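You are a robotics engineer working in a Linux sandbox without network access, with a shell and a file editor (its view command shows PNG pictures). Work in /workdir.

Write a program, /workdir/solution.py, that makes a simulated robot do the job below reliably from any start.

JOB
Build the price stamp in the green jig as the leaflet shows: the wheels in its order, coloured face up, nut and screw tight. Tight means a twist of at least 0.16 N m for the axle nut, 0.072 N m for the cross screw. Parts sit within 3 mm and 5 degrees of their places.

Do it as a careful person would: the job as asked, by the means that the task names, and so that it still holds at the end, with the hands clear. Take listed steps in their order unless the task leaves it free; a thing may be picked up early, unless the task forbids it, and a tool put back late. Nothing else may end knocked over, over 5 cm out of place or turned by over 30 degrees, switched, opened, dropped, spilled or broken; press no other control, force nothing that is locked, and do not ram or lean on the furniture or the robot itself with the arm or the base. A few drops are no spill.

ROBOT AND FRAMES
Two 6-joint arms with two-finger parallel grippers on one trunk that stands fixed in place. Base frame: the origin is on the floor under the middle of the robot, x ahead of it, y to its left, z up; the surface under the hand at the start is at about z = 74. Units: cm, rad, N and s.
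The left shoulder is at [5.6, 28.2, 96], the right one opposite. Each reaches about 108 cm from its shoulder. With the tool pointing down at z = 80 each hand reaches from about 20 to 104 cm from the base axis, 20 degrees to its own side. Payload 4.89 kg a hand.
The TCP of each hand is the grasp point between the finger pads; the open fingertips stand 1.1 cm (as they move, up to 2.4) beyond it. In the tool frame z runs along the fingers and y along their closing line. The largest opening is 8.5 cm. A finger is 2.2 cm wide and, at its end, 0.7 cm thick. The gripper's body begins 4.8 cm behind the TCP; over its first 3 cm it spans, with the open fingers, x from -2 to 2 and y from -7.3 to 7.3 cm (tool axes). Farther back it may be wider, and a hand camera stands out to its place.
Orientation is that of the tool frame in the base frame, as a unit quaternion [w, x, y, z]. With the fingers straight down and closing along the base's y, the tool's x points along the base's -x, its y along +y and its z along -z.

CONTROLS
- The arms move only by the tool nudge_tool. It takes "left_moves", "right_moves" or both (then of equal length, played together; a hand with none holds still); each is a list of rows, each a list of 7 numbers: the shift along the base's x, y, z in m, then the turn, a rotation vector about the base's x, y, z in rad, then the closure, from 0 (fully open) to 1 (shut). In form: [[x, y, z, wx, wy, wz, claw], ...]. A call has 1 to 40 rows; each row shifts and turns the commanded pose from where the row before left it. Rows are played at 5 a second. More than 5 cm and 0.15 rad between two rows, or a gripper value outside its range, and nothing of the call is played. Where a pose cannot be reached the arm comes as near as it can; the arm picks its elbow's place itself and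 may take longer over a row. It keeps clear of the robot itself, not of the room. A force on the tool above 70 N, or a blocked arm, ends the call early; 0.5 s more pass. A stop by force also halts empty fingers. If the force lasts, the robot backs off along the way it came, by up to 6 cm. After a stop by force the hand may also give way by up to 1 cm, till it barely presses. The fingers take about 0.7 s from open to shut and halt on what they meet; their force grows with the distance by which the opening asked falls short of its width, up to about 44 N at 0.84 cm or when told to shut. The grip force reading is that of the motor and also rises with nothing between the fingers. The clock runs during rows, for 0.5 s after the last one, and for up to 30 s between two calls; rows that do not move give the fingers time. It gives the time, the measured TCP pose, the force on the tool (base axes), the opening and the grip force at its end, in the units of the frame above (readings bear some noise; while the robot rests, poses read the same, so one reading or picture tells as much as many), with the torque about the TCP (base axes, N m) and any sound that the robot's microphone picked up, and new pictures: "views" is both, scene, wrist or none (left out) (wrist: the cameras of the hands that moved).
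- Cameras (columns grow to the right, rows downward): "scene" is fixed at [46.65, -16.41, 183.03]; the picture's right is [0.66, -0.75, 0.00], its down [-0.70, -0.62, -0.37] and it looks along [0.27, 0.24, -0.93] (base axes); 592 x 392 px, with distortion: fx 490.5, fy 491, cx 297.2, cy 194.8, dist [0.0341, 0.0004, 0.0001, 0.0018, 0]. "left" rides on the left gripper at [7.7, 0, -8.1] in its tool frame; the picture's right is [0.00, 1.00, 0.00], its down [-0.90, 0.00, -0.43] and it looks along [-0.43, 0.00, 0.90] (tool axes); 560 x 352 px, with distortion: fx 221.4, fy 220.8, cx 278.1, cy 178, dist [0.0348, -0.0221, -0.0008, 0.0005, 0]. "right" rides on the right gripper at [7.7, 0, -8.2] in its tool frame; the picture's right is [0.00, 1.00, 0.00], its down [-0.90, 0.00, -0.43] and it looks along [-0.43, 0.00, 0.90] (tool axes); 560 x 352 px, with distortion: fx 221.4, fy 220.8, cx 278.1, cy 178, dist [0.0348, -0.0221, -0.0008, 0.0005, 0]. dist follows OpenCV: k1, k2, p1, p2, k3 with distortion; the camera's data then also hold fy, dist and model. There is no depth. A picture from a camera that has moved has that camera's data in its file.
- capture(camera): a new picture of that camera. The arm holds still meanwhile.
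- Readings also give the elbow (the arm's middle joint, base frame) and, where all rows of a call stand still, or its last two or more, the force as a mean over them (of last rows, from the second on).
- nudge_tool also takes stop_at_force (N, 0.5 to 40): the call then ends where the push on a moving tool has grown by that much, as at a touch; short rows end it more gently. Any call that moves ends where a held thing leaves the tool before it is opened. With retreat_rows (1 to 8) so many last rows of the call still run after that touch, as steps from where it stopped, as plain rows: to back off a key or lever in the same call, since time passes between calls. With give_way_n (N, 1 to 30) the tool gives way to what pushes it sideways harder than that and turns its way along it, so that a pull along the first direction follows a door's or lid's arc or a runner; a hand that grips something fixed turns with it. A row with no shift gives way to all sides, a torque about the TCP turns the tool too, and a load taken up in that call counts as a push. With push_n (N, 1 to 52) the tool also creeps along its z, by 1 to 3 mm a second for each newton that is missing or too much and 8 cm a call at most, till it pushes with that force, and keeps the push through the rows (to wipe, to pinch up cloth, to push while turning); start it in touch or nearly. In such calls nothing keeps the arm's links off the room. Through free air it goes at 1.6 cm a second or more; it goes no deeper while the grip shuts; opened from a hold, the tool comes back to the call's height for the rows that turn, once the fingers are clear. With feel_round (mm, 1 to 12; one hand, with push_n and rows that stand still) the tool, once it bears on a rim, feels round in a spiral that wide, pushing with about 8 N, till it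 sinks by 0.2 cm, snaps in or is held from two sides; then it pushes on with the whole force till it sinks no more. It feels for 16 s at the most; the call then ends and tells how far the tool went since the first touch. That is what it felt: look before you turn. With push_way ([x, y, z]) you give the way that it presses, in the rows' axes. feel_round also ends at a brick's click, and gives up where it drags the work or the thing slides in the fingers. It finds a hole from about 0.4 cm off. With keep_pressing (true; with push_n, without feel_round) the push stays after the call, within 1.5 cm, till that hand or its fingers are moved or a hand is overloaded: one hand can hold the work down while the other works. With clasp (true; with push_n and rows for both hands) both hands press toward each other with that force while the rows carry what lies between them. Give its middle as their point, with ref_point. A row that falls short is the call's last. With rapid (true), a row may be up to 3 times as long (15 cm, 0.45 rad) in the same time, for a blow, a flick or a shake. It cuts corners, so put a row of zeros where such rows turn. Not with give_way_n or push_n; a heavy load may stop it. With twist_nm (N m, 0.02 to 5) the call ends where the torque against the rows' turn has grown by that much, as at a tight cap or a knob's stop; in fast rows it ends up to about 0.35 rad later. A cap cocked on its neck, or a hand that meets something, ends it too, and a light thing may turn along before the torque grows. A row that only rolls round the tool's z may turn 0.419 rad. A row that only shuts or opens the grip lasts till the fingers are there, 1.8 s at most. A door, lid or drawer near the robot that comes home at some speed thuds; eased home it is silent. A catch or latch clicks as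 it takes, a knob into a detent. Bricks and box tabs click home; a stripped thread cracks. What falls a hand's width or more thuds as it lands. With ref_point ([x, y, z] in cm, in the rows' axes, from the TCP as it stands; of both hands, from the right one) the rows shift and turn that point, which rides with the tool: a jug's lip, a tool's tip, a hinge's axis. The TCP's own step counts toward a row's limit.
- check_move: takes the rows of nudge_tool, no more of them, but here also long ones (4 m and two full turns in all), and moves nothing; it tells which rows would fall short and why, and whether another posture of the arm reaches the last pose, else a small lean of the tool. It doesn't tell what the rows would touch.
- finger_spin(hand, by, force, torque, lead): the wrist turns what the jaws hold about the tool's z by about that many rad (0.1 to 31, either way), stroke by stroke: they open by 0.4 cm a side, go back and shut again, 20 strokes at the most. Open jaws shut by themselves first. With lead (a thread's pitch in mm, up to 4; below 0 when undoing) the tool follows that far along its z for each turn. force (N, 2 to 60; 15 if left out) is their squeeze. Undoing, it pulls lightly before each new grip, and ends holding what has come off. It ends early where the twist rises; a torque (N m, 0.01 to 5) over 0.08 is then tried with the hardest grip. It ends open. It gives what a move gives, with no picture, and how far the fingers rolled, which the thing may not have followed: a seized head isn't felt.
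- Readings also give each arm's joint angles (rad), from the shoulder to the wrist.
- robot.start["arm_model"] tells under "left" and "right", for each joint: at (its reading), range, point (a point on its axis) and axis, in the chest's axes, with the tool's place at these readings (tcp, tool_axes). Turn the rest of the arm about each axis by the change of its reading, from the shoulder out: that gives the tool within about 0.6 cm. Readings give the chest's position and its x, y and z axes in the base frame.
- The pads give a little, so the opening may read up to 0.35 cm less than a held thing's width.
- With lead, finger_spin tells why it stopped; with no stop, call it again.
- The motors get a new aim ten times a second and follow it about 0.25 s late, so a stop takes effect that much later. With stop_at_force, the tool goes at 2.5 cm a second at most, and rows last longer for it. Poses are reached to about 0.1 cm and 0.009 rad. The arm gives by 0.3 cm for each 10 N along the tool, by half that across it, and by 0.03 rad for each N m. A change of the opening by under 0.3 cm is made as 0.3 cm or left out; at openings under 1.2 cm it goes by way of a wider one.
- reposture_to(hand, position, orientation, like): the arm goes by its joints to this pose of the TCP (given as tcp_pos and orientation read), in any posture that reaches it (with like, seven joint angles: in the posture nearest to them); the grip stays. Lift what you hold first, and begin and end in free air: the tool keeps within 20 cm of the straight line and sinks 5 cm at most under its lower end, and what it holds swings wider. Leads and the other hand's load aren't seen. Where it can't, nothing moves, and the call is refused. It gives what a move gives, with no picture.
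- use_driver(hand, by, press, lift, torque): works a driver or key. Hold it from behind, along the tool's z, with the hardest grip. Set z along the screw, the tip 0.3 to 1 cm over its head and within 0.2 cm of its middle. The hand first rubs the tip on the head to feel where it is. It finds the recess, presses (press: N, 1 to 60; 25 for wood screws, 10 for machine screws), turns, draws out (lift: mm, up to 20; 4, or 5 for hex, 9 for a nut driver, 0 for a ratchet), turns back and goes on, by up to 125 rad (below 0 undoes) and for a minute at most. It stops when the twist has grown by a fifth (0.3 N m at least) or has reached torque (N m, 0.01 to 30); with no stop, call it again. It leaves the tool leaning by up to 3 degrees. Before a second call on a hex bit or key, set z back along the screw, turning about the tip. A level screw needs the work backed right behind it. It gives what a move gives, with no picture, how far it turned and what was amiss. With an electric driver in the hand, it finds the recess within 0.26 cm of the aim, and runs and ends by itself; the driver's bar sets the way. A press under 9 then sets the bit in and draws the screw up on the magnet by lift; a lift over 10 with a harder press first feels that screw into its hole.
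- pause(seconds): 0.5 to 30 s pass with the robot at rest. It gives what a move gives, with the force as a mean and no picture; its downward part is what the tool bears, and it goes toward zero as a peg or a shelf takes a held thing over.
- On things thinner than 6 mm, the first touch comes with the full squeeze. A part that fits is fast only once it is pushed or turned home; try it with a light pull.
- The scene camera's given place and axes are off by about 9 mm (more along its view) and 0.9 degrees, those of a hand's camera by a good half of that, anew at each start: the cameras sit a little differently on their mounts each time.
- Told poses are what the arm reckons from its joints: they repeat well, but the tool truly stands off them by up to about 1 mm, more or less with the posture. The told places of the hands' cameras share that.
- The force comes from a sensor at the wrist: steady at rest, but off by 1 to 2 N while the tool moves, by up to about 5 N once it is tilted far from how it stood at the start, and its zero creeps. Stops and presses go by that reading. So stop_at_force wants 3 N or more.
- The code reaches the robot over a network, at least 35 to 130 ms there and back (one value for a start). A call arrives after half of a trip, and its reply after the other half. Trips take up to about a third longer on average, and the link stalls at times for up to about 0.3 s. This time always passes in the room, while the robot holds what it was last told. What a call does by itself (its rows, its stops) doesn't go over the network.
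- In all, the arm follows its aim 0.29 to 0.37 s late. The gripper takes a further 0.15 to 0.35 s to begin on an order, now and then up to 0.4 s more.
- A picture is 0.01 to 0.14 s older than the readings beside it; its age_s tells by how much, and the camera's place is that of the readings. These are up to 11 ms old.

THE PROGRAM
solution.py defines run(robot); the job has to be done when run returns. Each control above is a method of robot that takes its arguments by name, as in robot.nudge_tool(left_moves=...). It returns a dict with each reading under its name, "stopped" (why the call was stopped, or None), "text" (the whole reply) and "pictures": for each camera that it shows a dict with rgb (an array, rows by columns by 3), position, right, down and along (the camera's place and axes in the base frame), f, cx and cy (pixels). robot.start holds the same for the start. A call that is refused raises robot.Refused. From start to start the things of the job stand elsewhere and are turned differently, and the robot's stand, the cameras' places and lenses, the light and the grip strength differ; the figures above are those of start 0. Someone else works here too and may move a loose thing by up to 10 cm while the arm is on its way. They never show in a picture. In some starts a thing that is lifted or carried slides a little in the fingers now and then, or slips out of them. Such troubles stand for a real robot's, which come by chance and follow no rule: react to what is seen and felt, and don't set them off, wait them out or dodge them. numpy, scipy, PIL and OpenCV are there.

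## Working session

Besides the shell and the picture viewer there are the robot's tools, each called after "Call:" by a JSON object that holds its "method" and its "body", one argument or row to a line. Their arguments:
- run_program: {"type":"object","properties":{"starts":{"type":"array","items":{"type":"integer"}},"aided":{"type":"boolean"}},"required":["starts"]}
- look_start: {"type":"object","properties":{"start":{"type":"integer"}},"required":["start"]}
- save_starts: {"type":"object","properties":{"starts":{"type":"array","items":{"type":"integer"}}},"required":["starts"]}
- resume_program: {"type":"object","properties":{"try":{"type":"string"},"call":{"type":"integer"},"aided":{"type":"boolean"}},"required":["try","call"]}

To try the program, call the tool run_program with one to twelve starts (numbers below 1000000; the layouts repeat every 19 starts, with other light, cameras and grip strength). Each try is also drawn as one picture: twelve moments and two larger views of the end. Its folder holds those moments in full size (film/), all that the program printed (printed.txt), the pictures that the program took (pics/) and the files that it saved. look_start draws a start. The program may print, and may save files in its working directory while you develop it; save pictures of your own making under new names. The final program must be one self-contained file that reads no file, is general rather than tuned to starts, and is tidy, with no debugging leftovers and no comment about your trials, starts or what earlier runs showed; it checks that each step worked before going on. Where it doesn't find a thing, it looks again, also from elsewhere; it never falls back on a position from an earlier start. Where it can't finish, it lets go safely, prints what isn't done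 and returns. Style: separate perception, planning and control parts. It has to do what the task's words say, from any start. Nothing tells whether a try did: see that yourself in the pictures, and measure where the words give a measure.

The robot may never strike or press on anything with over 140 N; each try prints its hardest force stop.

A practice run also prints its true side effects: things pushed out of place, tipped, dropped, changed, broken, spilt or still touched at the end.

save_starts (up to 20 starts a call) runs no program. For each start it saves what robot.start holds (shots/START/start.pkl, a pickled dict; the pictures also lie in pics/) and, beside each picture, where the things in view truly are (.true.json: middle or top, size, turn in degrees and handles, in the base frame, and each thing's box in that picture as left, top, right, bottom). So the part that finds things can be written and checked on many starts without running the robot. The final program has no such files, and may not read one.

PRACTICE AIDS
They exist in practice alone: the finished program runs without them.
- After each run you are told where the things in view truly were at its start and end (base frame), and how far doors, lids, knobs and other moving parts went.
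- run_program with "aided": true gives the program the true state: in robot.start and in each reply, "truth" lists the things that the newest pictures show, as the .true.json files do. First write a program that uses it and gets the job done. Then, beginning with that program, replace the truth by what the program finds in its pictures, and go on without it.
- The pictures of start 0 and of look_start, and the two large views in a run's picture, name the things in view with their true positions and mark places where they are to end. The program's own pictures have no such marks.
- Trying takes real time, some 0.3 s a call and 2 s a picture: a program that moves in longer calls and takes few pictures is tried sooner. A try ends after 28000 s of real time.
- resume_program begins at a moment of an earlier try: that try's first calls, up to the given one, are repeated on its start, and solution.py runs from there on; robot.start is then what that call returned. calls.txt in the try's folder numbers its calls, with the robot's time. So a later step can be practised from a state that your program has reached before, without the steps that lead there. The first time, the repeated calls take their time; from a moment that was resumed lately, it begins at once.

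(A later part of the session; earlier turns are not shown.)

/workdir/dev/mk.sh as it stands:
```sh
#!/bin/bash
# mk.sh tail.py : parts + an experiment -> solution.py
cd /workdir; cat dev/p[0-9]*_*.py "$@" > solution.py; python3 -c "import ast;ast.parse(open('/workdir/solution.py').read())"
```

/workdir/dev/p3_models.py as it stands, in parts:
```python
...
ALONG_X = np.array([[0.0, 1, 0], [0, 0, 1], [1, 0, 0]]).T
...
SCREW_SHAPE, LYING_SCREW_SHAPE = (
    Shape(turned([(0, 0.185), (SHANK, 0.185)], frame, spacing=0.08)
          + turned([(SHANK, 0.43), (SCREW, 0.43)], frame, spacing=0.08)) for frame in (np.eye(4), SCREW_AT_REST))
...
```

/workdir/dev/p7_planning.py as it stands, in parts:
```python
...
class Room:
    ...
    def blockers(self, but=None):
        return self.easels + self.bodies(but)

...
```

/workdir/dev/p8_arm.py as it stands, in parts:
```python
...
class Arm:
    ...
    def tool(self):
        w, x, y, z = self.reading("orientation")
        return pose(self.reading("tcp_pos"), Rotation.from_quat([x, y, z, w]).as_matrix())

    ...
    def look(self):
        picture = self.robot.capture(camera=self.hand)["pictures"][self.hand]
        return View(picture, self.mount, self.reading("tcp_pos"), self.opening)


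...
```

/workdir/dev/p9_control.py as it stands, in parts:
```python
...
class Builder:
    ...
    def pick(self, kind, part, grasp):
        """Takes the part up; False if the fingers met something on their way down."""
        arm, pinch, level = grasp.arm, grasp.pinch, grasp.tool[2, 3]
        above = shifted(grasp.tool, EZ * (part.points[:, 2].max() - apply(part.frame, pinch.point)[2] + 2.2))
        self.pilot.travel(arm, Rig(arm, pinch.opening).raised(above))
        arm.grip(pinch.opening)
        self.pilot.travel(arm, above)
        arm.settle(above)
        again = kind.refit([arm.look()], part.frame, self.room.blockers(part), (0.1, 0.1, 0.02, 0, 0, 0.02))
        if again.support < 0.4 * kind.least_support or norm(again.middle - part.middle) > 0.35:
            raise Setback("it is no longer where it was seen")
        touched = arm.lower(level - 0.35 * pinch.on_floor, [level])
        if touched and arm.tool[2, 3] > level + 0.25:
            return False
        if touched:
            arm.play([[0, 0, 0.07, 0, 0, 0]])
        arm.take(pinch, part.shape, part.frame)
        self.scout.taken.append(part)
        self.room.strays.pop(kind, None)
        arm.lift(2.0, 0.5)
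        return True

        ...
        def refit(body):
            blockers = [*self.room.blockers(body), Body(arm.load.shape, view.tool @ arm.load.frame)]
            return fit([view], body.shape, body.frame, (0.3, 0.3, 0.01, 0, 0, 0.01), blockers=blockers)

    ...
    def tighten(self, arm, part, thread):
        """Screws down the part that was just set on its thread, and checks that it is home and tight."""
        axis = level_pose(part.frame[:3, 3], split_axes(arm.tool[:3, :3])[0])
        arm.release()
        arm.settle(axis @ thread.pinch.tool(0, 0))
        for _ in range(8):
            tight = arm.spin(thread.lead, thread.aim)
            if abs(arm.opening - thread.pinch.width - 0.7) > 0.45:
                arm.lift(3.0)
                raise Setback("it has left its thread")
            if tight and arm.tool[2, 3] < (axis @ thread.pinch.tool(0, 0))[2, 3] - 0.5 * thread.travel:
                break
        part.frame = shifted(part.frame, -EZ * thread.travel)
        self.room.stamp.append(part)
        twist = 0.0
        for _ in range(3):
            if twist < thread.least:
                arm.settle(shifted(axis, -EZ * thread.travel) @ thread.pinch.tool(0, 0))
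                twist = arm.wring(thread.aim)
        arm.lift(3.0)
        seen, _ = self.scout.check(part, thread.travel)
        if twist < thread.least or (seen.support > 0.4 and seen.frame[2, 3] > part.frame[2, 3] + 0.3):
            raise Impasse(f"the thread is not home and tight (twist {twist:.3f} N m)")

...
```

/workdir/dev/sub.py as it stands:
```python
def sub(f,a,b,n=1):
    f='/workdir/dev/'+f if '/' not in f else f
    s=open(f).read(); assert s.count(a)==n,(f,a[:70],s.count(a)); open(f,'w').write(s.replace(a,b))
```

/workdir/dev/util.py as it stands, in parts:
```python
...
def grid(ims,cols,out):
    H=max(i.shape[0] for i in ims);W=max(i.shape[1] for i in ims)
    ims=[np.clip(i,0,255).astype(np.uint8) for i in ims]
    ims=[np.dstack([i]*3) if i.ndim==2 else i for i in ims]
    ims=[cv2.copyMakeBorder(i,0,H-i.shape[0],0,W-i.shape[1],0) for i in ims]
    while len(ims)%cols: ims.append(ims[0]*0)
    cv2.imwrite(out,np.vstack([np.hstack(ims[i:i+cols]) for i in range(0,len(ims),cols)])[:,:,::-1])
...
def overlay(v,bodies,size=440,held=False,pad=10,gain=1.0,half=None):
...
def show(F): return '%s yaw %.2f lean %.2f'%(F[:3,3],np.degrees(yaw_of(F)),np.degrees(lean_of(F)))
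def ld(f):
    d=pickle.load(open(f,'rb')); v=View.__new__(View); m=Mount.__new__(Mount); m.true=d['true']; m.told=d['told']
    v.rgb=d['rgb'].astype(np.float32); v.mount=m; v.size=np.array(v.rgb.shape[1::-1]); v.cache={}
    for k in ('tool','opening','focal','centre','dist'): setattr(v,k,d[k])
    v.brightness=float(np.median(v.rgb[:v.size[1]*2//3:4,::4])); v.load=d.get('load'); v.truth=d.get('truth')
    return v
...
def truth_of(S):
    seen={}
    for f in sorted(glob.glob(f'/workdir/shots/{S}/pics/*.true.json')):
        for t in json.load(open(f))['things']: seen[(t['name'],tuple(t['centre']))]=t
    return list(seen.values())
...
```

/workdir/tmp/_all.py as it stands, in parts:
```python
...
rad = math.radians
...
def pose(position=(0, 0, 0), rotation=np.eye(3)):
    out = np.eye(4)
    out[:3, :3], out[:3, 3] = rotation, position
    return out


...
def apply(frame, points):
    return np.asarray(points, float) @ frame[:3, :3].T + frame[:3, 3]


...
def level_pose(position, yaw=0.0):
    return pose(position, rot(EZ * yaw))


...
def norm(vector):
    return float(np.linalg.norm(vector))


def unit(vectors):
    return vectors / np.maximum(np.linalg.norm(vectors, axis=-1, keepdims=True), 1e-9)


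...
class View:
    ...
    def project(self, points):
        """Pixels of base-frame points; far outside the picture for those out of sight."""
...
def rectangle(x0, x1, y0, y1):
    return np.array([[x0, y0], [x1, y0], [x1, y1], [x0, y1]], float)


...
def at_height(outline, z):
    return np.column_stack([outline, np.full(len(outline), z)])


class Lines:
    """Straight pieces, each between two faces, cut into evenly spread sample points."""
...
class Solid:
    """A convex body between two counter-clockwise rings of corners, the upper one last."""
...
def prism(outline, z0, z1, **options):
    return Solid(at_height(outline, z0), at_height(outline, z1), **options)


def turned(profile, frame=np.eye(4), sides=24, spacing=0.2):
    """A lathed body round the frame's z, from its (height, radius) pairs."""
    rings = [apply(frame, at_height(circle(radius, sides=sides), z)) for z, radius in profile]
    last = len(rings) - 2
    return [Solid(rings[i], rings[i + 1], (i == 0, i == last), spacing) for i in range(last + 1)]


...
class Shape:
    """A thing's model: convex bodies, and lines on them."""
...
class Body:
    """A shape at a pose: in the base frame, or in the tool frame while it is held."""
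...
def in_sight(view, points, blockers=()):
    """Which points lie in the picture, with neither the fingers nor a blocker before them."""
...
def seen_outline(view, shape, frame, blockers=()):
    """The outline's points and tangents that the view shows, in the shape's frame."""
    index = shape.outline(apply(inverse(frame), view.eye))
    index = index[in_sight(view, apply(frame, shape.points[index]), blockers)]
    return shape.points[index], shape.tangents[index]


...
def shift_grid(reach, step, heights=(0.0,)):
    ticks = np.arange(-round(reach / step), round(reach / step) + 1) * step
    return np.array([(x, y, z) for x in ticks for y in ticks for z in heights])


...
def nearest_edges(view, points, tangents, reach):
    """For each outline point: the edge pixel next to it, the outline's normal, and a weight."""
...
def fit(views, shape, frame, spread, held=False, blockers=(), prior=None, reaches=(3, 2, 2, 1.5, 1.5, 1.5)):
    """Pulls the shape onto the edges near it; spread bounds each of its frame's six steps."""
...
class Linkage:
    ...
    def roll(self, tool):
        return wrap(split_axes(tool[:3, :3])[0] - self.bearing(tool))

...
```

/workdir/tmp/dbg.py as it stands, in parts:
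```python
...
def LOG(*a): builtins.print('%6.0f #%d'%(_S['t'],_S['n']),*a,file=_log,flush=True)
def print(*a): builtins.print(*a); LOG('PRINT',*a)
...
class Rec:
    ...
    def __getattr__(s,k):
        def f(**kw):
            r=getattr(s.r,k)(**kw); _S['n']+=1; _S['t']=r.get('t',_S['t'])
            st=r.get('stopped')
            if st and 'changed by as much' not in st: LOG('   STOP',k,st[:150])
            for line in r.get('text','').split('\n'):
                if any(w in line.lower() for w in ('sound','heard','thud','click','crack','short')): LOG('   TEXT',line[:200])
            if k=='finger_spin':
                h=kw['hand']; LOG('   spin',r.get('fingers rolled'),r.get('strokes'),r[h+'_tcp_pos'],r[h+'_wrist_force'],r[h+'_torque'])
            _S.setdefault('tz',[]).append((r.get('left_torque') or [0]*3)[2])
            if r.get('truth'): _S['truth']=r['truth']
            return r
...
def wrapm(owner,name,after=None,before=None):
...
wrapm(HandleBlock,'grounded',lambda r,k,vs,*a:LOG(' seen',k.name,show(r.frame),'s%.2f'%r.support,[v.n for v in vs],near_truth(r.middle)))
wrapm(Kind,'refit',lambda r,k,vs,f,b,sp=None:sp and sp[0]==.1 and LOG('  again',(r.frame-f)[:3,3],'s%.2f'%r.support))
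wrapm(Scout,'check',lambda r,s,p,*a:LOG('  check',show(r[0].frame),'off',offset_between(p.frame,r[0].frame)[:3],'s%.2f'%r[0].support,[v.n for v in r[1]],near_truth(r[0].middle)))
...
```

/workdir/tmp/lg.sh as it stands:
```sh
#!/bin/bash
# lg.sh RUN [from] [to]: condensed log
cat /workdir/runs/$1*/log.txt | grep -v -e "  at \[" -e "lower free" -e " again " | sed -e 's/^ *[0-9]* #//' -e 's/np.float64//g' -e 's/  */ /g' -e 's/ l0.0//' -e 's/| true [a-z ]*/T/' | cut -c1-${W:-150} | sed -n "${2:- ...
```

```bash
cd /workdir && export OMP_NUM_THREADS=1 OPENBLAS_NUM_THREADS=1 && cat > tmp/t32.py <<'E'
exec(open('/workdir/dev/util.py').read())
for S in range(19):
    T=truth_of(S)
    print(S,[(t['centre'],t['yaw'],t['tilt']) for t in T if 'driver' in t['name']],[(t['centre'][:2],t['yaw']) for t in T if t['name']=='frame tray'])
print([t for t in truth_of(0) if 'driver' in t['name']])
d=glob.glob('/workdir/runs/018*')[0]
ims=[]
P=np.array([72.3,-27.5,76.1])
c=[]
for f in sorted(glob.glob(d+'/w*.pkl')):
    v=ld(f)
    if in_sight(v,P+shift_grid(4,4)).all(): c.append((norm(v.eye-P),f[-8:-4],v))
c.sort(key=lambda e:e[0]); keep=[]
for dd,n,v in c:
    if all(unit(v.eye-P)@unit(w.eye-P)<0.95 for _,w in keep): keep.append((n,v))
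for n,v in keep[:6]:
    print(n,v.eye-P); ims.append(overlay(v,[Body(Shape([prism(rectangle(-.01,.01,-.01,.01),0,.01)]),pose(P))],half=221*6.5/norm(v.eye-P),gain=1.5))
grid(ims,3,'tmp/a.png')
E
python3 tmp/t32.py
```

```text
0 [([72.3, -27.5, 76.1], -90.0, 0)] [([78.8, -22.5], -90.0)]
1 [([69.1, -20.1, 76.1], -91.0, 0)] [([75.7, -15.3], -91.0)]
2 [([61.1, -28.1, 76.1], -78.0, 0)] [([66.5, -21.8], -78.0)]
3 [([63.1, -28.1, 76.1], -92.0, 0)] []
4 [([67.3, -27.5, 76.1], -90.0, 0)] []
5 [([56.5, -30.3, 76.1], -90.0, 0)] [([63.1, -25.3], -90.0)]
6 [([58.3, -33.2, 76.1], -92.0, 0)] []
7 [([62.1, -28.5, 76.1], -93.0, 0)] [([68.9, -23.9], -93.0)]
8 [([48.1, -35.3, 76.1], -80.0, 0)] [([53.7, -29.3], -80.0)]
9 [([67.3, -32.5, 76.1], -90.0, 0)] []
10 [([54.3, -26.9, 76.1], -80.0, 0)] [([59.9, -20.9], -80.0)]
11 [([53.9, -20.9, 76.1], -86.0, 0)] [([60.1, -15.5], -86.0)]
12 [([70.3, -32.3, 76.1], -85.0, 0)] []
13 [([58.0, -31.7, 76.1], -75.0, 0)] []
14 [([60.2, -33.7, 76.1], -101.0, 0)] [([67.5, -30.0], -101.0)]
15 [([67.3, -27.5, 76.1], -90.0, 0)] []
16 [([65.3, -32.0, 76.1], -82.0, 0)] [([71.1, -26.2], -82.0)]
17 [([51.4, -29.7, 76.1], -69.0, 0)] [([55.6, -22.7], -69.0)]
18 [([67.3, -27.5, 76.1], -90.0, 0)] []
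[{'name': 'stubby screwdriver', 'centre': [72.3, -27.5, 76.1], 'size': [9.5, 3.6, 3.3], 'yaw': -90.0, 'tilt': 0, 'foot_top_z': [74.5, 77.8], 'handles': [[72.3, -24.9, 76.1]]}]
0266 [-6.59   5.419 22.417]
0220 [-10.415  -2.186  22.545]
0078 [ -2.62  -17.219  20.265]
0144 [-25.051  -3.931  24.024]
0062 [-2.053 23.074 29.022]
0080 [-15.218  30.711  22.022]
```

View /workdir/tmp/a.png

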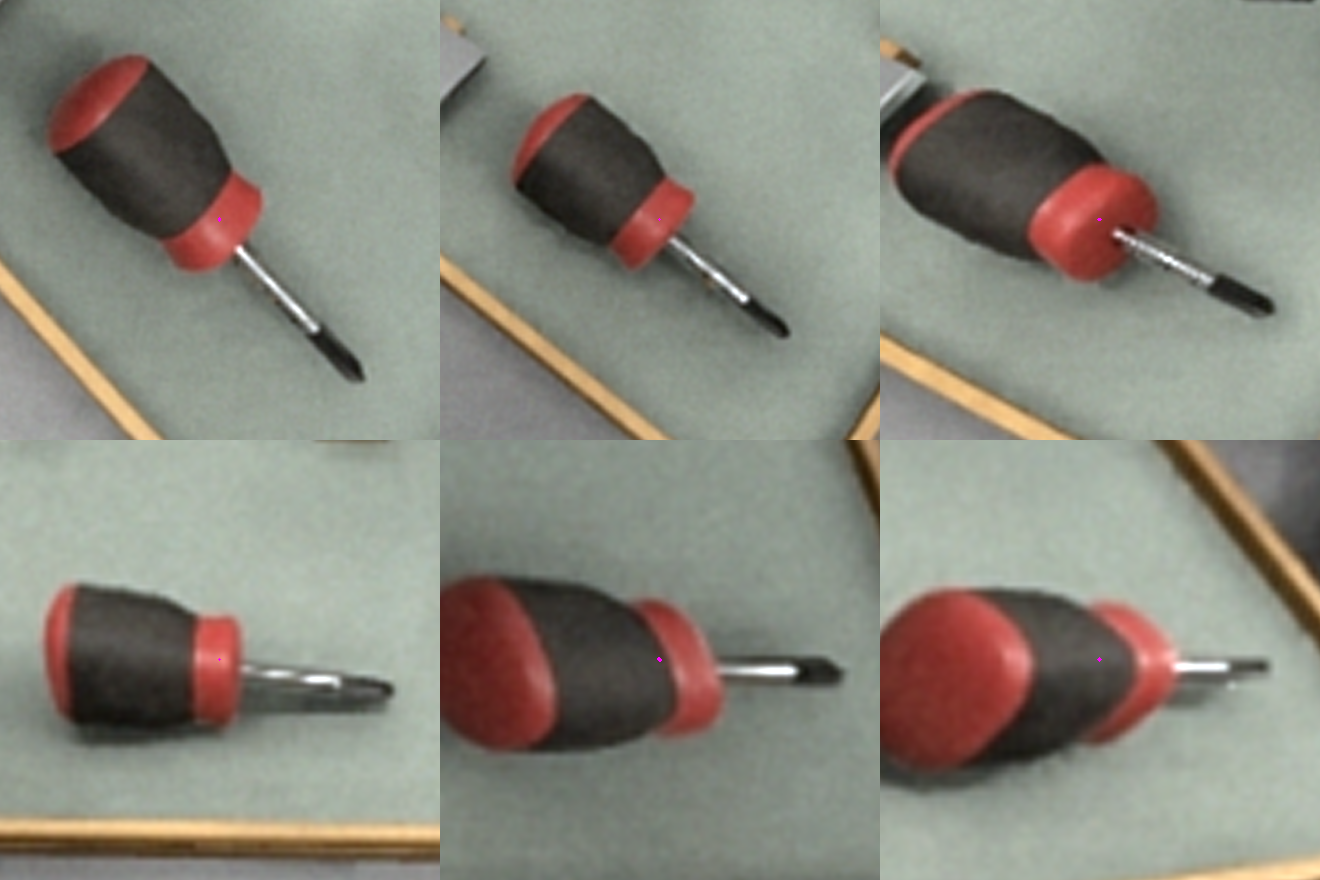

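```bash
cd /workdir && export OMP_NUM_THREADS=1 OPENBLAS_NUM_THREADS=1 && cat > tmp/t32.py <<'E'
exec(open('/workdir/dev/util.py').read())
from scipy.optimize import minimize
d=glob.glob('/workdir/runs/018*')[0]
P=np.array([72.3,-27.5,76.15]); F=level_pose(P,rad(-90))
vs=[ld(d+'/w%04d.pkl'%n) for n in (266,220,78,144,62,80)]
def model(p):
    n,asp=p[0],p[1]
    a=np.arange(24)*2*np.pi/24; c,s=np.cos(a),np.sin(a); ring=np.column_stack([c,s*asp])/((abs(c)**n+abs(s)**n)**(1/n))[:,None]
    xs=[p[2],-4.45,p[3],-3.0,-1.8,p[4],0.3,p[5]]; rs=p[6:14]
    rings=[at_height(ring*r,x)@ALONG_X.T for x,r in zip(xs,rs)]
    sol=[Solid(rings[i],rings[i+1],(False,False)) for i in range(7)]
    bands=[]
    for i in (2,5,7):
        q=rings[i]; nx=np.roll(q,-1,0); nr=unit((q+nx)*(0,1,1)); bands.append(Lines(q,nx,nr,nr,np.ones(24,bool),.2))
    return Shape(sol+turned([(p[5],p[14]),(4.3,p[14]),(4.75,.05)],pose(rotation=ALONG_X)),bands)
p=np.array([2.8,1,-4.75,-3.95,-.65,.55,.9,1.45,1.65,1.68,1.6,1.25,1.4,1.2,.2])
def cost(p,fit_=False):
    S=model(p); tot=0;n=0
    for v in vs:
        pts,tg=seen_outline(v,S,F); W=apply(F,pts); e,ac,w=nearest_edges(v,W,tg@F[:3,:3].T,3)
        m=np.sum((e-v.project(W))*ac,1); tot+=np.sum(w*np.exp(-m**2/1.0)); n+=len(m)
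    return -tot/n
best=cost(p)
for st in (.15,.08,.04,.04):
    F=fit(vs,model(p),F,(.1,.1,.1,.02,.02,.02)).frame; best=cost(p)
    for i in range(len(p)):
        for sg in (1,-1):
            q=p.copy(); q[i]+=sg*st*(4 if i==0 else .4 if i in (1,14) else 1); c=cost(q)
            if c<best: p,best=q,c; break
print(p,best,show(F)); b=fit(vs,model(p),F,(.1,.1,.1,.02,.02,.02)); print(b.support)
grid([overlay(v,[b],gain=1.5) for v in vs],3,'tmp/a.png')
E
python3 tmp/t32.py
```

```text
[ 2.48   0.984 -4.48  -3.8   -0.65   0.44   0.75   1.22   1.76   1.72   1.68   1.29   1.36   1.09   0.092] -0.8034234744664495 [ 72.204 -27.472  75.775] yaw -90.74 lean 7.29
0.8540329933166504
```

View /workdir/tmp/a.png

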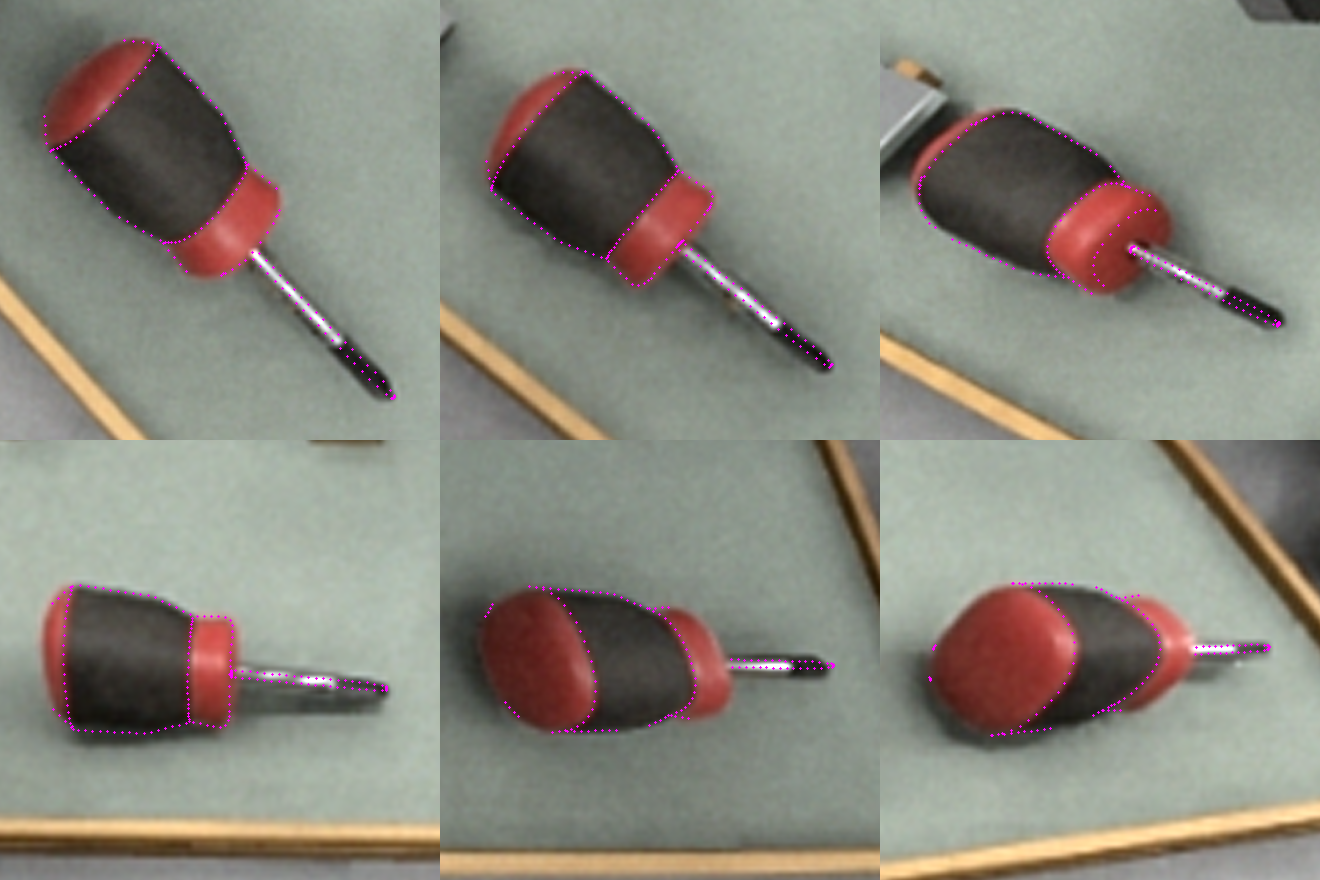

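```bash
cd /workdir && export OMP_NUM_THREADS=1 OPENBLAS_NUM_THREADS=1 && python3 - <<'E'
exec(open('/workdir/dev/sub.py').read())
P='/workdir/dev/p9_control.py'
sub(P,'''abs(arm.opening - thread.pinch.width - 0.7) > 0.45''','''arm.opening < thread.pinch.width - 0.3''')
sub(P,'''        again = kind.refit([arm.look()], part.frame, self.room.blockers(part), (0.1, 0.1, 0.02, 0, 0, 0.02))
        if again.support < 0.4 * kind.least_support or''','''        again = fit([arm.look()], part.shape, part.frame, (0.1, 0.1, 0.02, 0, 0, 0.02), blockers=self.room.blockers(part))
        if again.support < 0.35 or''')
D='/workdir/tmp/dbg.py'
sub(D,'''wrapm(Kind,'refit',lambda r,k,vs,f,b,sp=None:sp and sp[0]==.1 and LOG('  again',(r.frame-f)[:3,3],'s%.2f'%r.support))''','''wrapm(_G,'fit',lambda r,vs,sh,f,sp,**k:sp[:3]==(.1,.1,.02) and LOG('  again',(r.frame-f)[:3,3],'s%.2f'%r.support))''')
sub(D,'''r[h+'_wrist_force'],r[h+'_torque'])''','''r[h+'_wrist_force'],r[h+'_torque'],'op',r[h+'_opening'])''')
E
ls runs/021_start2/ck*; echo "RESUME='/workdir/runs/021_start2/ck0592.pkl'" > tmp/res.py; tmp/lg.sh 021_start2 | grep "STEP axle nut"
```

```text
runs/021_start2/ck0100.pkl
runs/021_start2/ck0134.pkl
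runs/021_start2/ck0166.pkl
runs/021_start2/ck0216.pkl
runs/021_start2/ck0244.pkl
runs/021_start2/ck0319.pkl
runs/021_start2/ck0349.pkl
runs/021_start2/ck0389.pkl
runs/021_start2/ck0417.pkl
runs/021_start2/ck0448.pkl
runs/021_start2/ck0499.pkl
runs/021_start2/ck0560.pkl
runs/021_start2/ck0593.pkl
593 STEP axle nut 
```

```bash
cd /workdir && cat > tmp/rs.sh <<'E'
#!/bin/bash
# rs.sh RUNFOLDER CALL [tails]: build solution.py that goes on from that checkpoint
cd /workdir; printf "\nRESUME='/workdir/runs/$1/ck%04d.pkl'\n" $2 > tmp/res.py; ls runs/$1/ck$(printf %04d $2).pkl; shift; shift; dev/mk.sh tmp/dbg.py tmp/res.py "$@"
E
chmod +x tmp/rs.sh; tmp/rs.sh 021_start2 593
```

```text
runs/021_start2/ck0593.pkl
```

Call:
{"method": "resume_program", "body": {
  "try": "021_start2",
  "call": 593,
  "aided": true
}}

```text
start 2: the program ran to its end; ended at 2182 s after 398 calls; force stops 0; side effects: none; picture: runs/022_start2/film.png
truly, at the start (base frame, cm): axle plate middle [65.0, -15.8, 78.7], turned -78.0 degrees; handle block middle [75.6, 14.8, 76.9], turned -148.0 degrees; cover plate middle [58.8, -16.8, 75.5], turned -78.0 degrees; type wheel middle [62.5, 33.2, 74.9], turned 91.0 degrees; spacer middle [76.4, 44.2, 75.5], turned -90.0 degrees; type wheel middle [44.2, 24.1, 74.4], turned 119.0 degrees; spacer middle [76.4, 38.4, 75.5], turned -90.0 degrees; type wheel middle [51.8, 14.4, 74.4], turned -161.0 degrees; spacer middle [76.4, 32.6, 75.5], turned -90.0 degrees; type wheel middle [60.3, 16.1, 74.4], turned -137.0 degrees; spacer middle [76.4, 26.8, 75.5], turned -90.0 degrees; type wheel middle [81.8, 56.7, 74.4], turned -13.0 degrees; axle nut middle [60.9, 1.8, 74.7], turned 110.0 degrees; cross screw middle [93.0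, -16.5, 74.4], turned -12.0 degrees; stubby screwdriver middle [61.1, -28.1, 76.1], turned -78.0 degrees; frame tray middle [66.5, -21.8, 75.1], turned -78.0 degrees
truly, at the end (base frame, cm): axle plate middle [69.8, 11.2, 79.2], turned -91.0 degrees; handle block middle [69.8, 6.1, 78.5], turned -90.0 degrees; cover plate middle [69.8, 11.3, 81.8], turned -89.0 degrees; type wheel middle [69.8, 13.5, 75.8], turned -6.0 degrees; type wheel middle [69.8, 13.5, 77.1], turned 33.0 degrees; type wheel middle [69.9, 13.5, 78.4], turned -172.0 degrees; type wheel middle [69.9, 13.5, 79.7], turned 77.0 degrees; type wheel middle [69.8, 13.5, 81.0], turned -171.0 degrees; axle nut middle [69.8, 13.5, 82.7], turned 109.0 degrees; cross screw middle [58.9, 9.2, 74.3], turned -103.0 degrees; stubby screwdriver middle [61.1, -28.1, 76.1], turned -78.0 degrees; letter s block middle [62.0, -47.9, 75.7], turned -94.0 degrees; frame tray middle [66.5, -21.8, 75.1], turned -78.0 degrees; type wheel tray middle [68.8, 35.5, 74.8], turned -90.0 degrees; letter y block middle [62.0, -53.3, 75.7], turned -90.0 degrees; letter t block middle [68.8, -47.9, 75.7], turned -86.0 degrees
cross screw: the fingers did not shut on the part as planned; trying again
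cross screw: it is no longer where it was seen; trying again
cross screw: the part slipped out of the fingers; trying again
cross screw: it has shifted in the fingers; trying again
cross screw: the part slipped out of the fingers; trying again
cross screw: the left arm was held up on its way; trying again
cross screw: it has shifted in the fingers; trying again
Stopped the cross screw could not be fitted
```

```bash
cd /workdir; grep -v -e "  at \[" -e "lower free" runs/022*/log.txt | sed -e 's/^ *[0-9]* #//' -e 's/  */ /g' -e 's/ l0.0//' -e 's/| true [a-z ]*/T/' | cut -c1-165 | sed -n 7,125p
```

```text
611 held 611 [0.05 0.11 0. ] [ 0.02 -0.18 0.02] s0.83
611 goal [69.77 13.44 85.46] h0 t0 seat [69.7 13.53 82.79] y15.4
613 lower touch [69.81 13.46 85.4 ] over last -0.06 op 2.76
619 spin 16.005 7 [69.86, 13.43, 85.23] [1.1, -0.1, 0.2] [0.03, 0.13, -0.01] op 4.12
620 spin 16.005 7 [69.81, 13.45, 85.05] [2.1, -0.3, 0.5] [0.05, 0.27, 0.0] op 4.12
621 STOP finger_spin the twist at the wrist rose to the torque asked for
621 spin 5.445 5 [69.78, 13.46, 85.04] [1.5, -0.4, 0.5] [0.07, 0.19, 0.0] op 4.16
622 STOP finger_spin the twist at the wrist rose to the torque asked for
622 spin 0.017 2 [69.79, 13.45, 85.05] [1.8, -0.3, 0.6] [0.06, 0.24, 0.0] op 4.16
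623 STOP finger_spin the twist at the wrist rose to the torque asked for
623 spin 0.017 2 [69.77, 13.45, 85.05] [1.5, 0.0, 0.1] [0.02, 0.19, 0.0] op 4.2
624 STOP finger_spin the twist at the wrist rose to the torque asked for
624 spin 0.175 2 [69.76, 13.47, 85.06] [1.4, -0.5, 0.5] [0.08, 0.19, -0.01] op 4.24
625 STOP finger_spin the twist at the wrist rose to the torque asked for
625 spin 0.017 2 [69.74, 13.46, 85.07] [1.5, -0.3, 0.4] [0.04, 0.2, 0.0] op 4.2
626 STOP finger_spin the twist at the wrist rose to the torque asked for
626 spin 0.367 2 [69.76, 13.47, 85.07] [1.7, -0.4, 0.6] [0.06, 0.22, -0.01] op 4.16
638 wring 0.280 [69.71 13.55 84.62] [0.0, -0.01, -0.01, 0.0, 0.01, 0.0, 0.0, 0.0, 0.0, 0.0, 0.0, 0.31, 0.28, -0.01]
645 check [69.87 13.57 81.82] y15.6 l0.6 off [ 0.12 -0.01 -0.11] s0.84 [643, 645] T[69.8, 13.5, 82.7] y109.0 l0
645 STEP cross screw 
672 survey (93, (0, 0)) [647, 649, 651, 653, 655, 657, 662, 664, 666, 668, 670, 672]
672 leads cross screw 12 [([93.0, -17.0], 0.87), ([72.0, -17.0], 0.17), ([62.0, -32.0], 0.13), ([60.0, -26.0], 0.06)] 9s
677 seen cross screw [ 92.93 -16.49 74. ] y164.1 s0.77 [675, 677] T[93.0, -16.5, 74.4] y-12.0 l79
677 grasp right [ 92.89 -16.64 76.63] h74 t18 w 1.79 STAGE leeway 9.00 0 0.1s
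686 again [0.04 0.12 0. ] s0.68
687 lower touch [ 92.91 -16.65 76.58] over last -0.05 op 2.81
690 PRINT cross screw: the fingers did not shut on the part as planned; trying again
697 seen cross screw [ 93.14 -16.07 74.5 ] y156.7 s0.60 [695, 697] T[93.8, -16.3, 74.3] y36.0 l80
697 grasp right [ 93.01 -16.38 77.15] h67 t27 w 1.79 STAGE leeway 9.00 0 0.1s
703 again [-0.06 -0.08 -0.01] s0.24
703 PRINT cross screw: it is no longer where it was seen; trying again
709 seen cross screw [ 93.8 -16.18 74. ] y164.9 s0.71 [707, 709] T[93.8, -16.3, 74.3] y36.0 l80
709 grasp right [ 93.71 -16.5 76.65] h75 t27 w 1.79 STAGE leeway 9.00 0 0.1s
718 again [-0. 0.02 -0. ] s0.62
719 lower touch [ 93.74 -16.52 76.6 ] over last -0.05 op 2.76
721 took right 1.84 gf 27.0
722 lay at [52.72 9.17 76.64] h75 t27 0.5s
725 lower touch [52.79 9.2 76.64] over last -0.00 op 1.84
734 seen cross screw [52.97 9.71 74. ] y152.2 s0.45 [731, 734] T[52.9, 9.5, 74.3] y39.0 l80
734 leads cross screw 1 [([53.0, 10.0], 0.43), ([51.0, 15.0], 0.09)] 1s
740 seen cross screw [52.3 9.67 74.5 ] y-110.1 s0.34 [737, 740] T[52.9, 9.5, 74.3] y39.0 l80
767 survey (93, (0, 0)) [742, 744, 746, 748, 750, 752, 757, 759, 761, 763, 765, 767]
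767 leads cross screw 12 [([53.0, 10.0], 0.74), ([62.0, -32.0], 0.22), ([72.0, -17.0], 0.2), ([44.0, -33.0], 0.08)] 7s
774 seen cross screw [53.24 9.36 74. ] y157.9 s0.24 [771, 774] T[52.9, 9.5, 74.3] y39.0 l80
774 leads cross screw 1 [([52.0, 10.0], 0.46), ([51.0, 15.0], 0.12)] 1s
780 seen cross screw [52.98 9.6 74. ] y159.2 s0.51 [777, 780] T[52.9, 9.5, 74.3] y39.0 l80
780 grasp right [53.73 9.31 76.41] h-21 t0 w 0.42 direct leeway 6.04 0 0.0s
790 again [-0.08 -0.02 -0. ] s0.64
791 lower touch [53.64 9.32 76.42] over last 0.01 op 1.44
793 took right 0.36 gf 22.0
794 STOP nudge_tool stopped in row 4 (right hand): the held thing left the tool; the commanded pose is now the measured one
794 PRINT cross screw: the part slipped out of the fingers; trying again
799 leads cross screw 2 [([53.0, 10.0], 0.77), ([49.0, 20.0], 0.05), ([76.0, -15.0], 0.04)] 2s
805 seen cross screw [53.28 9.55 74. ] y159.4 s0.37 [802, 805] T[53.0, 9.6, 74.3] y36.0 l80
805 leads cross screw 1 [([52.0, 10.0], 0.4), ([50.0, 14.0], 0.09)] 1s
811 seen cross screw [52.41 10.28 73.48] y82.8 s0.36 [808, 811] T[53.0, 9.6, 74.3] y36.0 l80
838 survey (93, (0, 0)) [813, 815, 817, 819, 821, 823, 828, 830, 832, 834, 836, 838]
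838 leads cross screw 12 [([53.0, 10.0], 0.79), ([72.0, -17.0], 0.53), ([62.0, -32.0], 0.18), ([63.0, -25.0], 0.08)] 9s
845 seen cross screw [53.31 9.57 74. ] y160.8 s0.29 [842, 845] T[53.0, 9.6, 74.3] y36.0 l80
845 leads cross screw 1 [([53.0, 9.0], 0.42), ([51.0, 14.0], 0.17)] 1s
851 seen cross screw [52.9 9.62 74. ] y161.3 s0.50 [848, 851] T[53.0, 9.6, 74.3] y36.0 l80
851 grasp right [53.67 9.36 76.41] h-19 t0 w 0.42 direct leeway 6.14 0 0.0s
860 again [0.08 0.05 0. ] s0.70
861 lower touch [53.66 9.33 76.43] over last 0.02 op 1.36
863 took right 0.4 gf 22.9
866 held 866 [-0.1 0.08 -0. ] [-0.04 0.43 -2.51] s0.82
875 took left 0.88 gf 27.4
883 held 883 [-0.6 0.09 1.05] [-0.86 -1.22 -0.03] s0.78
883 PRINT cross screw: it has shifted in the fingers; trying again
883 lay at [50.76 10.25 74.98] h71 t81 0.4s
885 STOP nudge_tool stopped in row 9 (left hand): the arm was blocked (forearm on something outside); the commanded pose is now the measured one
887 TEXT heard: thud
893 seen cross screw [52.85 9.83 74.5 ] y-13.7 s0.07 [890, 893] T[56.0, 8.4, 74.3] y-71.0 l80
893 leads cross screw 1 [([56.0, 8.0], 0.65), ([50.0, 14.0], 0.14)] 1s
899 seen cross screw [55.93 8.44 74. ] y172.2 s0.57 [896, 899] T[56.0, 8.4, 74.3] y-71.0 l80
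899 grasp right [56.73 8.33 76.41] h-8 t0 w 0.42 direct leeway 4.37 0 0.0s
906 again [ 0.03 -0.01 -0. ] s0.56
907 lower touch [56.77 8.36 76.42] over last 0.01 op 1.28
909 took right 0.4 gf 22.5
910 STOP nudge_tool stopped in row 5 (right hand): the held thing left the tool; the commanded pose is now the measured one
910 PRINT cross screw: the part slipped out of the fingers; trying again
915 leads cross screw 2 [([56.0, 8.0], 0.73), ([52.0, 22.0], 0.08), ([81.0, -15.0], 0.0)] 2s
921 seen cross screw [55.92 8.29 74. ] y167.8 s0.59 [918, 921] T[56.0, 8.3, 74.3] y-87.0 l80
921 grasp right [56.71 8.12 76.41] h-12 t0 w 0.42 direct leeway 4.20 0 0.0s
931 again [ 0.07 -0.01 0. ] s0.59
932 lower touch [56.74 8.21 76.42] over last 0.01 op 1.4
934 took right 0.4 gf 23.1
937 held 937 [-0.98 0.01 1.2 ] [ -0.65 -11.91 0.05] s0.84
941 PRINT cross screw: the left arm was held up on its way; trying again
941 lay at [53.08 10.04 77.68] h45 t12 0.5s
945 lower touch [53.08 10.12 76.58] over last -1.10 op 0.4
956 seen cross screw [52.52 9.07 74. ] y-124.7 s0.49 [953, 956] T[52.5, 8.9, 74.3] y-37.0 l80
956 grasp right [52.99 9.74 76.41] h55 t0 w 0.42 direct leeway 6.25 0 0.0s
963 again [ 0.03 -0.04 -0. ] s0.56
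964 lower touch [52.99 9.77 76.41] over last 0.00 op 1.28
966 took right 0.36 gf 22.8
969 held 969 [ 0.01 0.05 -0. ] [0.02 0.31 0.5 ] s0.80
978 took left 0.88 gf 26.3
986 held 986 [-0.61 0.02 0.96] [-0.6 -1.88 0.44] s0.79
986 PRINT cross screw: it has shifted in the fingers; trying again
986 lay at [50.9 10.06 74.99] h75 t81 0.4s
988 STOP nudge_tool stopped in row 10 (left hand): the arm was blocked (forearm on something outside); the commanded pose is now the measured one
988 PRINT Stopped the cross screw could not be fitted
989 STOP nudge_tool stopped in row 6 (left hand): the arm was blocked (forearm on something outside); the commanded pose is now the measured one
989 lower touch [50.87 10.32 87.18] op 0.88
990 TEXT heard: thud
```

```bash
cd /workdir && export OMP_NUM_THREADS=1 OPENBLAS_NUM_THREADS=1 && cat > tmp/t33.py <<'E'
exec(open('/workdir/dev/util.py').read())
d=glob.glob('/workdir/runs/022*')[0]
ims=[]
for n,S in ((866,LYING_SCREW_SHAPE),(937,LYING_SCREW_SHAPE),(883,SCREW_SHAPE),(986,SCREW_SHAPE)):
    v=ld(d+'/w%04d.pkl'%n); b=fit([v],S,v.load,(0.2,0.2,0.01,0.01,0.01,0.03),held=True); print(n,b.support,[t for t in v.truth if 'screw' in t['name'] and 'driver' not in t['name']],apply(v.tool@b.frame,(0,0,.875) if S is SCREW_SHAPE else (0,0,.33)))
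    ims.append(overlay(v,[b],size=330,held=True,gain=1.8,half=22))
for n,p,y in ((777,(52.98,9.6),159.2),(780,(52.98,9.6),159.2),(771,(52.98,9.6),159.2),(790,(52.98,9.6),159.2),(675,(92.93,-16.49),164.1),(677,(92.93,-16.49),164.1),(686,(92.93,-16.49),164.1),(953,(52.52,9.07),-124.7)):
    v=ld(d+'/w%04d.pkl'%n); ims.append(overlay(v,[Body(LYING_SCREW_SHAPE,level_pose((*p,74),rad(y)))],size=330,gain=1.5,half=20))
grid(ims,4,'tmp/a.png')
E
python3 tmp/t33.py
```

```text
866 0.7903226017951965 [{'name': 'cross screw', 'centre': [50.8, 1.9, 87.8], 'size': [0.9, 0.9, 1.8], 'yaw': -92.0, 'tilt': 34, 'foot_top_z': [86.8, 88.8]}] [50.865  1.877 87.756]
937 0.587260901927948 [{'name': 'cross screw', 'centre': [50.8, 1.8, 87.9], 'size': [0.9, 0.9, 1.8], 'yaw': -142.0, 'tilt': 34, 'foot_top_z': [86.8, 89.0]}] [50.709  1.77  87.838]
883 0.6043813228607178 [{'name': 'cross screw', 'centre': [71.2, 9.2, 83.6], 'size': [0.9, 0.9, 1.8], 'yaw': -91.0, 'tilt': 3, 'foot_top_z': [82.6, 84.5]}] [71.417  9.276 83.517]
986 0.7029860019683838 [{'name': 'cross screw', 'centre': [71.3, 9.1, 83.5], 'size': [0.9, 0.9, 1.8], 'yaw': 166.0, 'tilt': 2, 'foot_top_z': [82.6, 84.4]}] [71.201  9.227 83.47 ]
```

View /workdir/tmp/a.png

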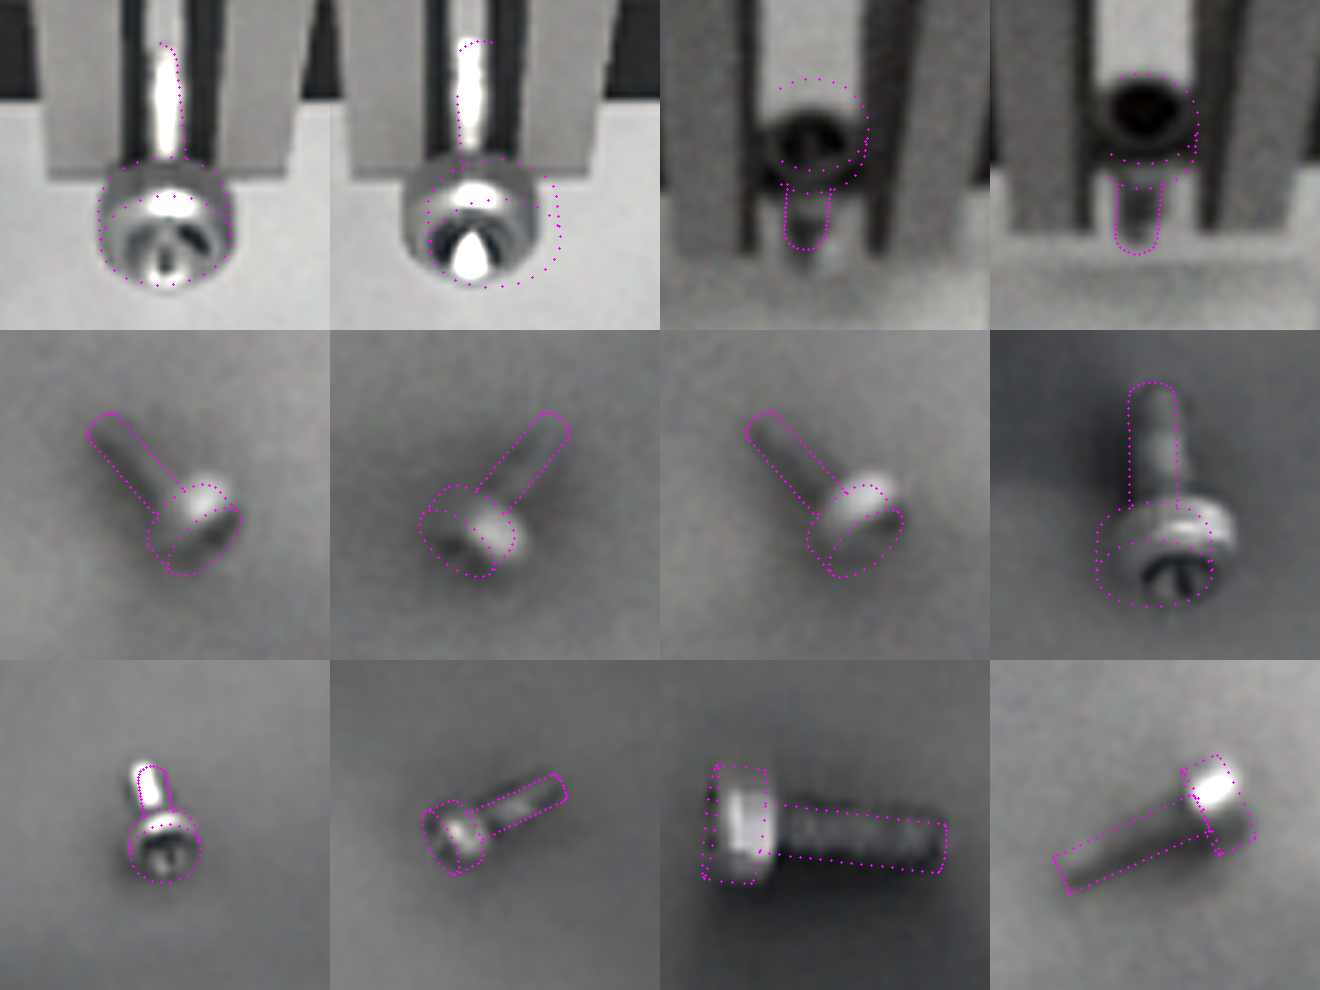

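```bash
cd /workdir; ls; ls dev tmp | head -120; wc -l dev/p*.py solution.py
```

```text
dev
pics
runs
shots
solution.py
start0
tmp
dev:
explib.py
mk.sh
p0_geometry.py
p1_camera.py
p2_solids.py
p3_models.py
p4_fitting.py
p5_finding.py
p5z_parts.py
p6_kinematics.py
p7_planning.py
p8_arm.py
p9_control.py
sub.py
util.py
view.py
xlib.py

tmp:
_all.py
a.png
b.png
c1.py
cal.pkl
dbg.py
e1.py
e2.py
e3.py
e4.py
e5.py
e6.py
e7.py
e8.py
e9.py
leaf.pkl
lg.sh
m0.pkl
m0.png
m1.png
m2.png
m5.pkl
m6.pkl
meas.py
o1
o2
res.py
rs.sh
t1.py
t10.py
t11.py
t12.py
t13.py
t14.py
t15.py
t16.py
t17.py
t18.py
t19.py
t2.py
t20.py
t21.py
t22.py
t23.py
t24.py
t25.py
t26.py
t3.py
t30.py
t31.py
t32.py
t33.py
t4.py
t5.py
t6.py
t7.py
t8.py
t9.py
v.py
    81 dev/p0_geometry.py
    75 dev/p1_camera.py
   115 dev/p2_solids.py
    64 dev/p3_models.py
   187 dev/p4_fitting.py
   166 dev/p5_finding.py
   267 dev/p5z_parts.py
    77 dev/p6_kinematics.py
   325 dev/p7_planning.py
   153 dev/p8_arm.py
   431 dev/p9_control.py
  2035 solution.py
  3976 total
```

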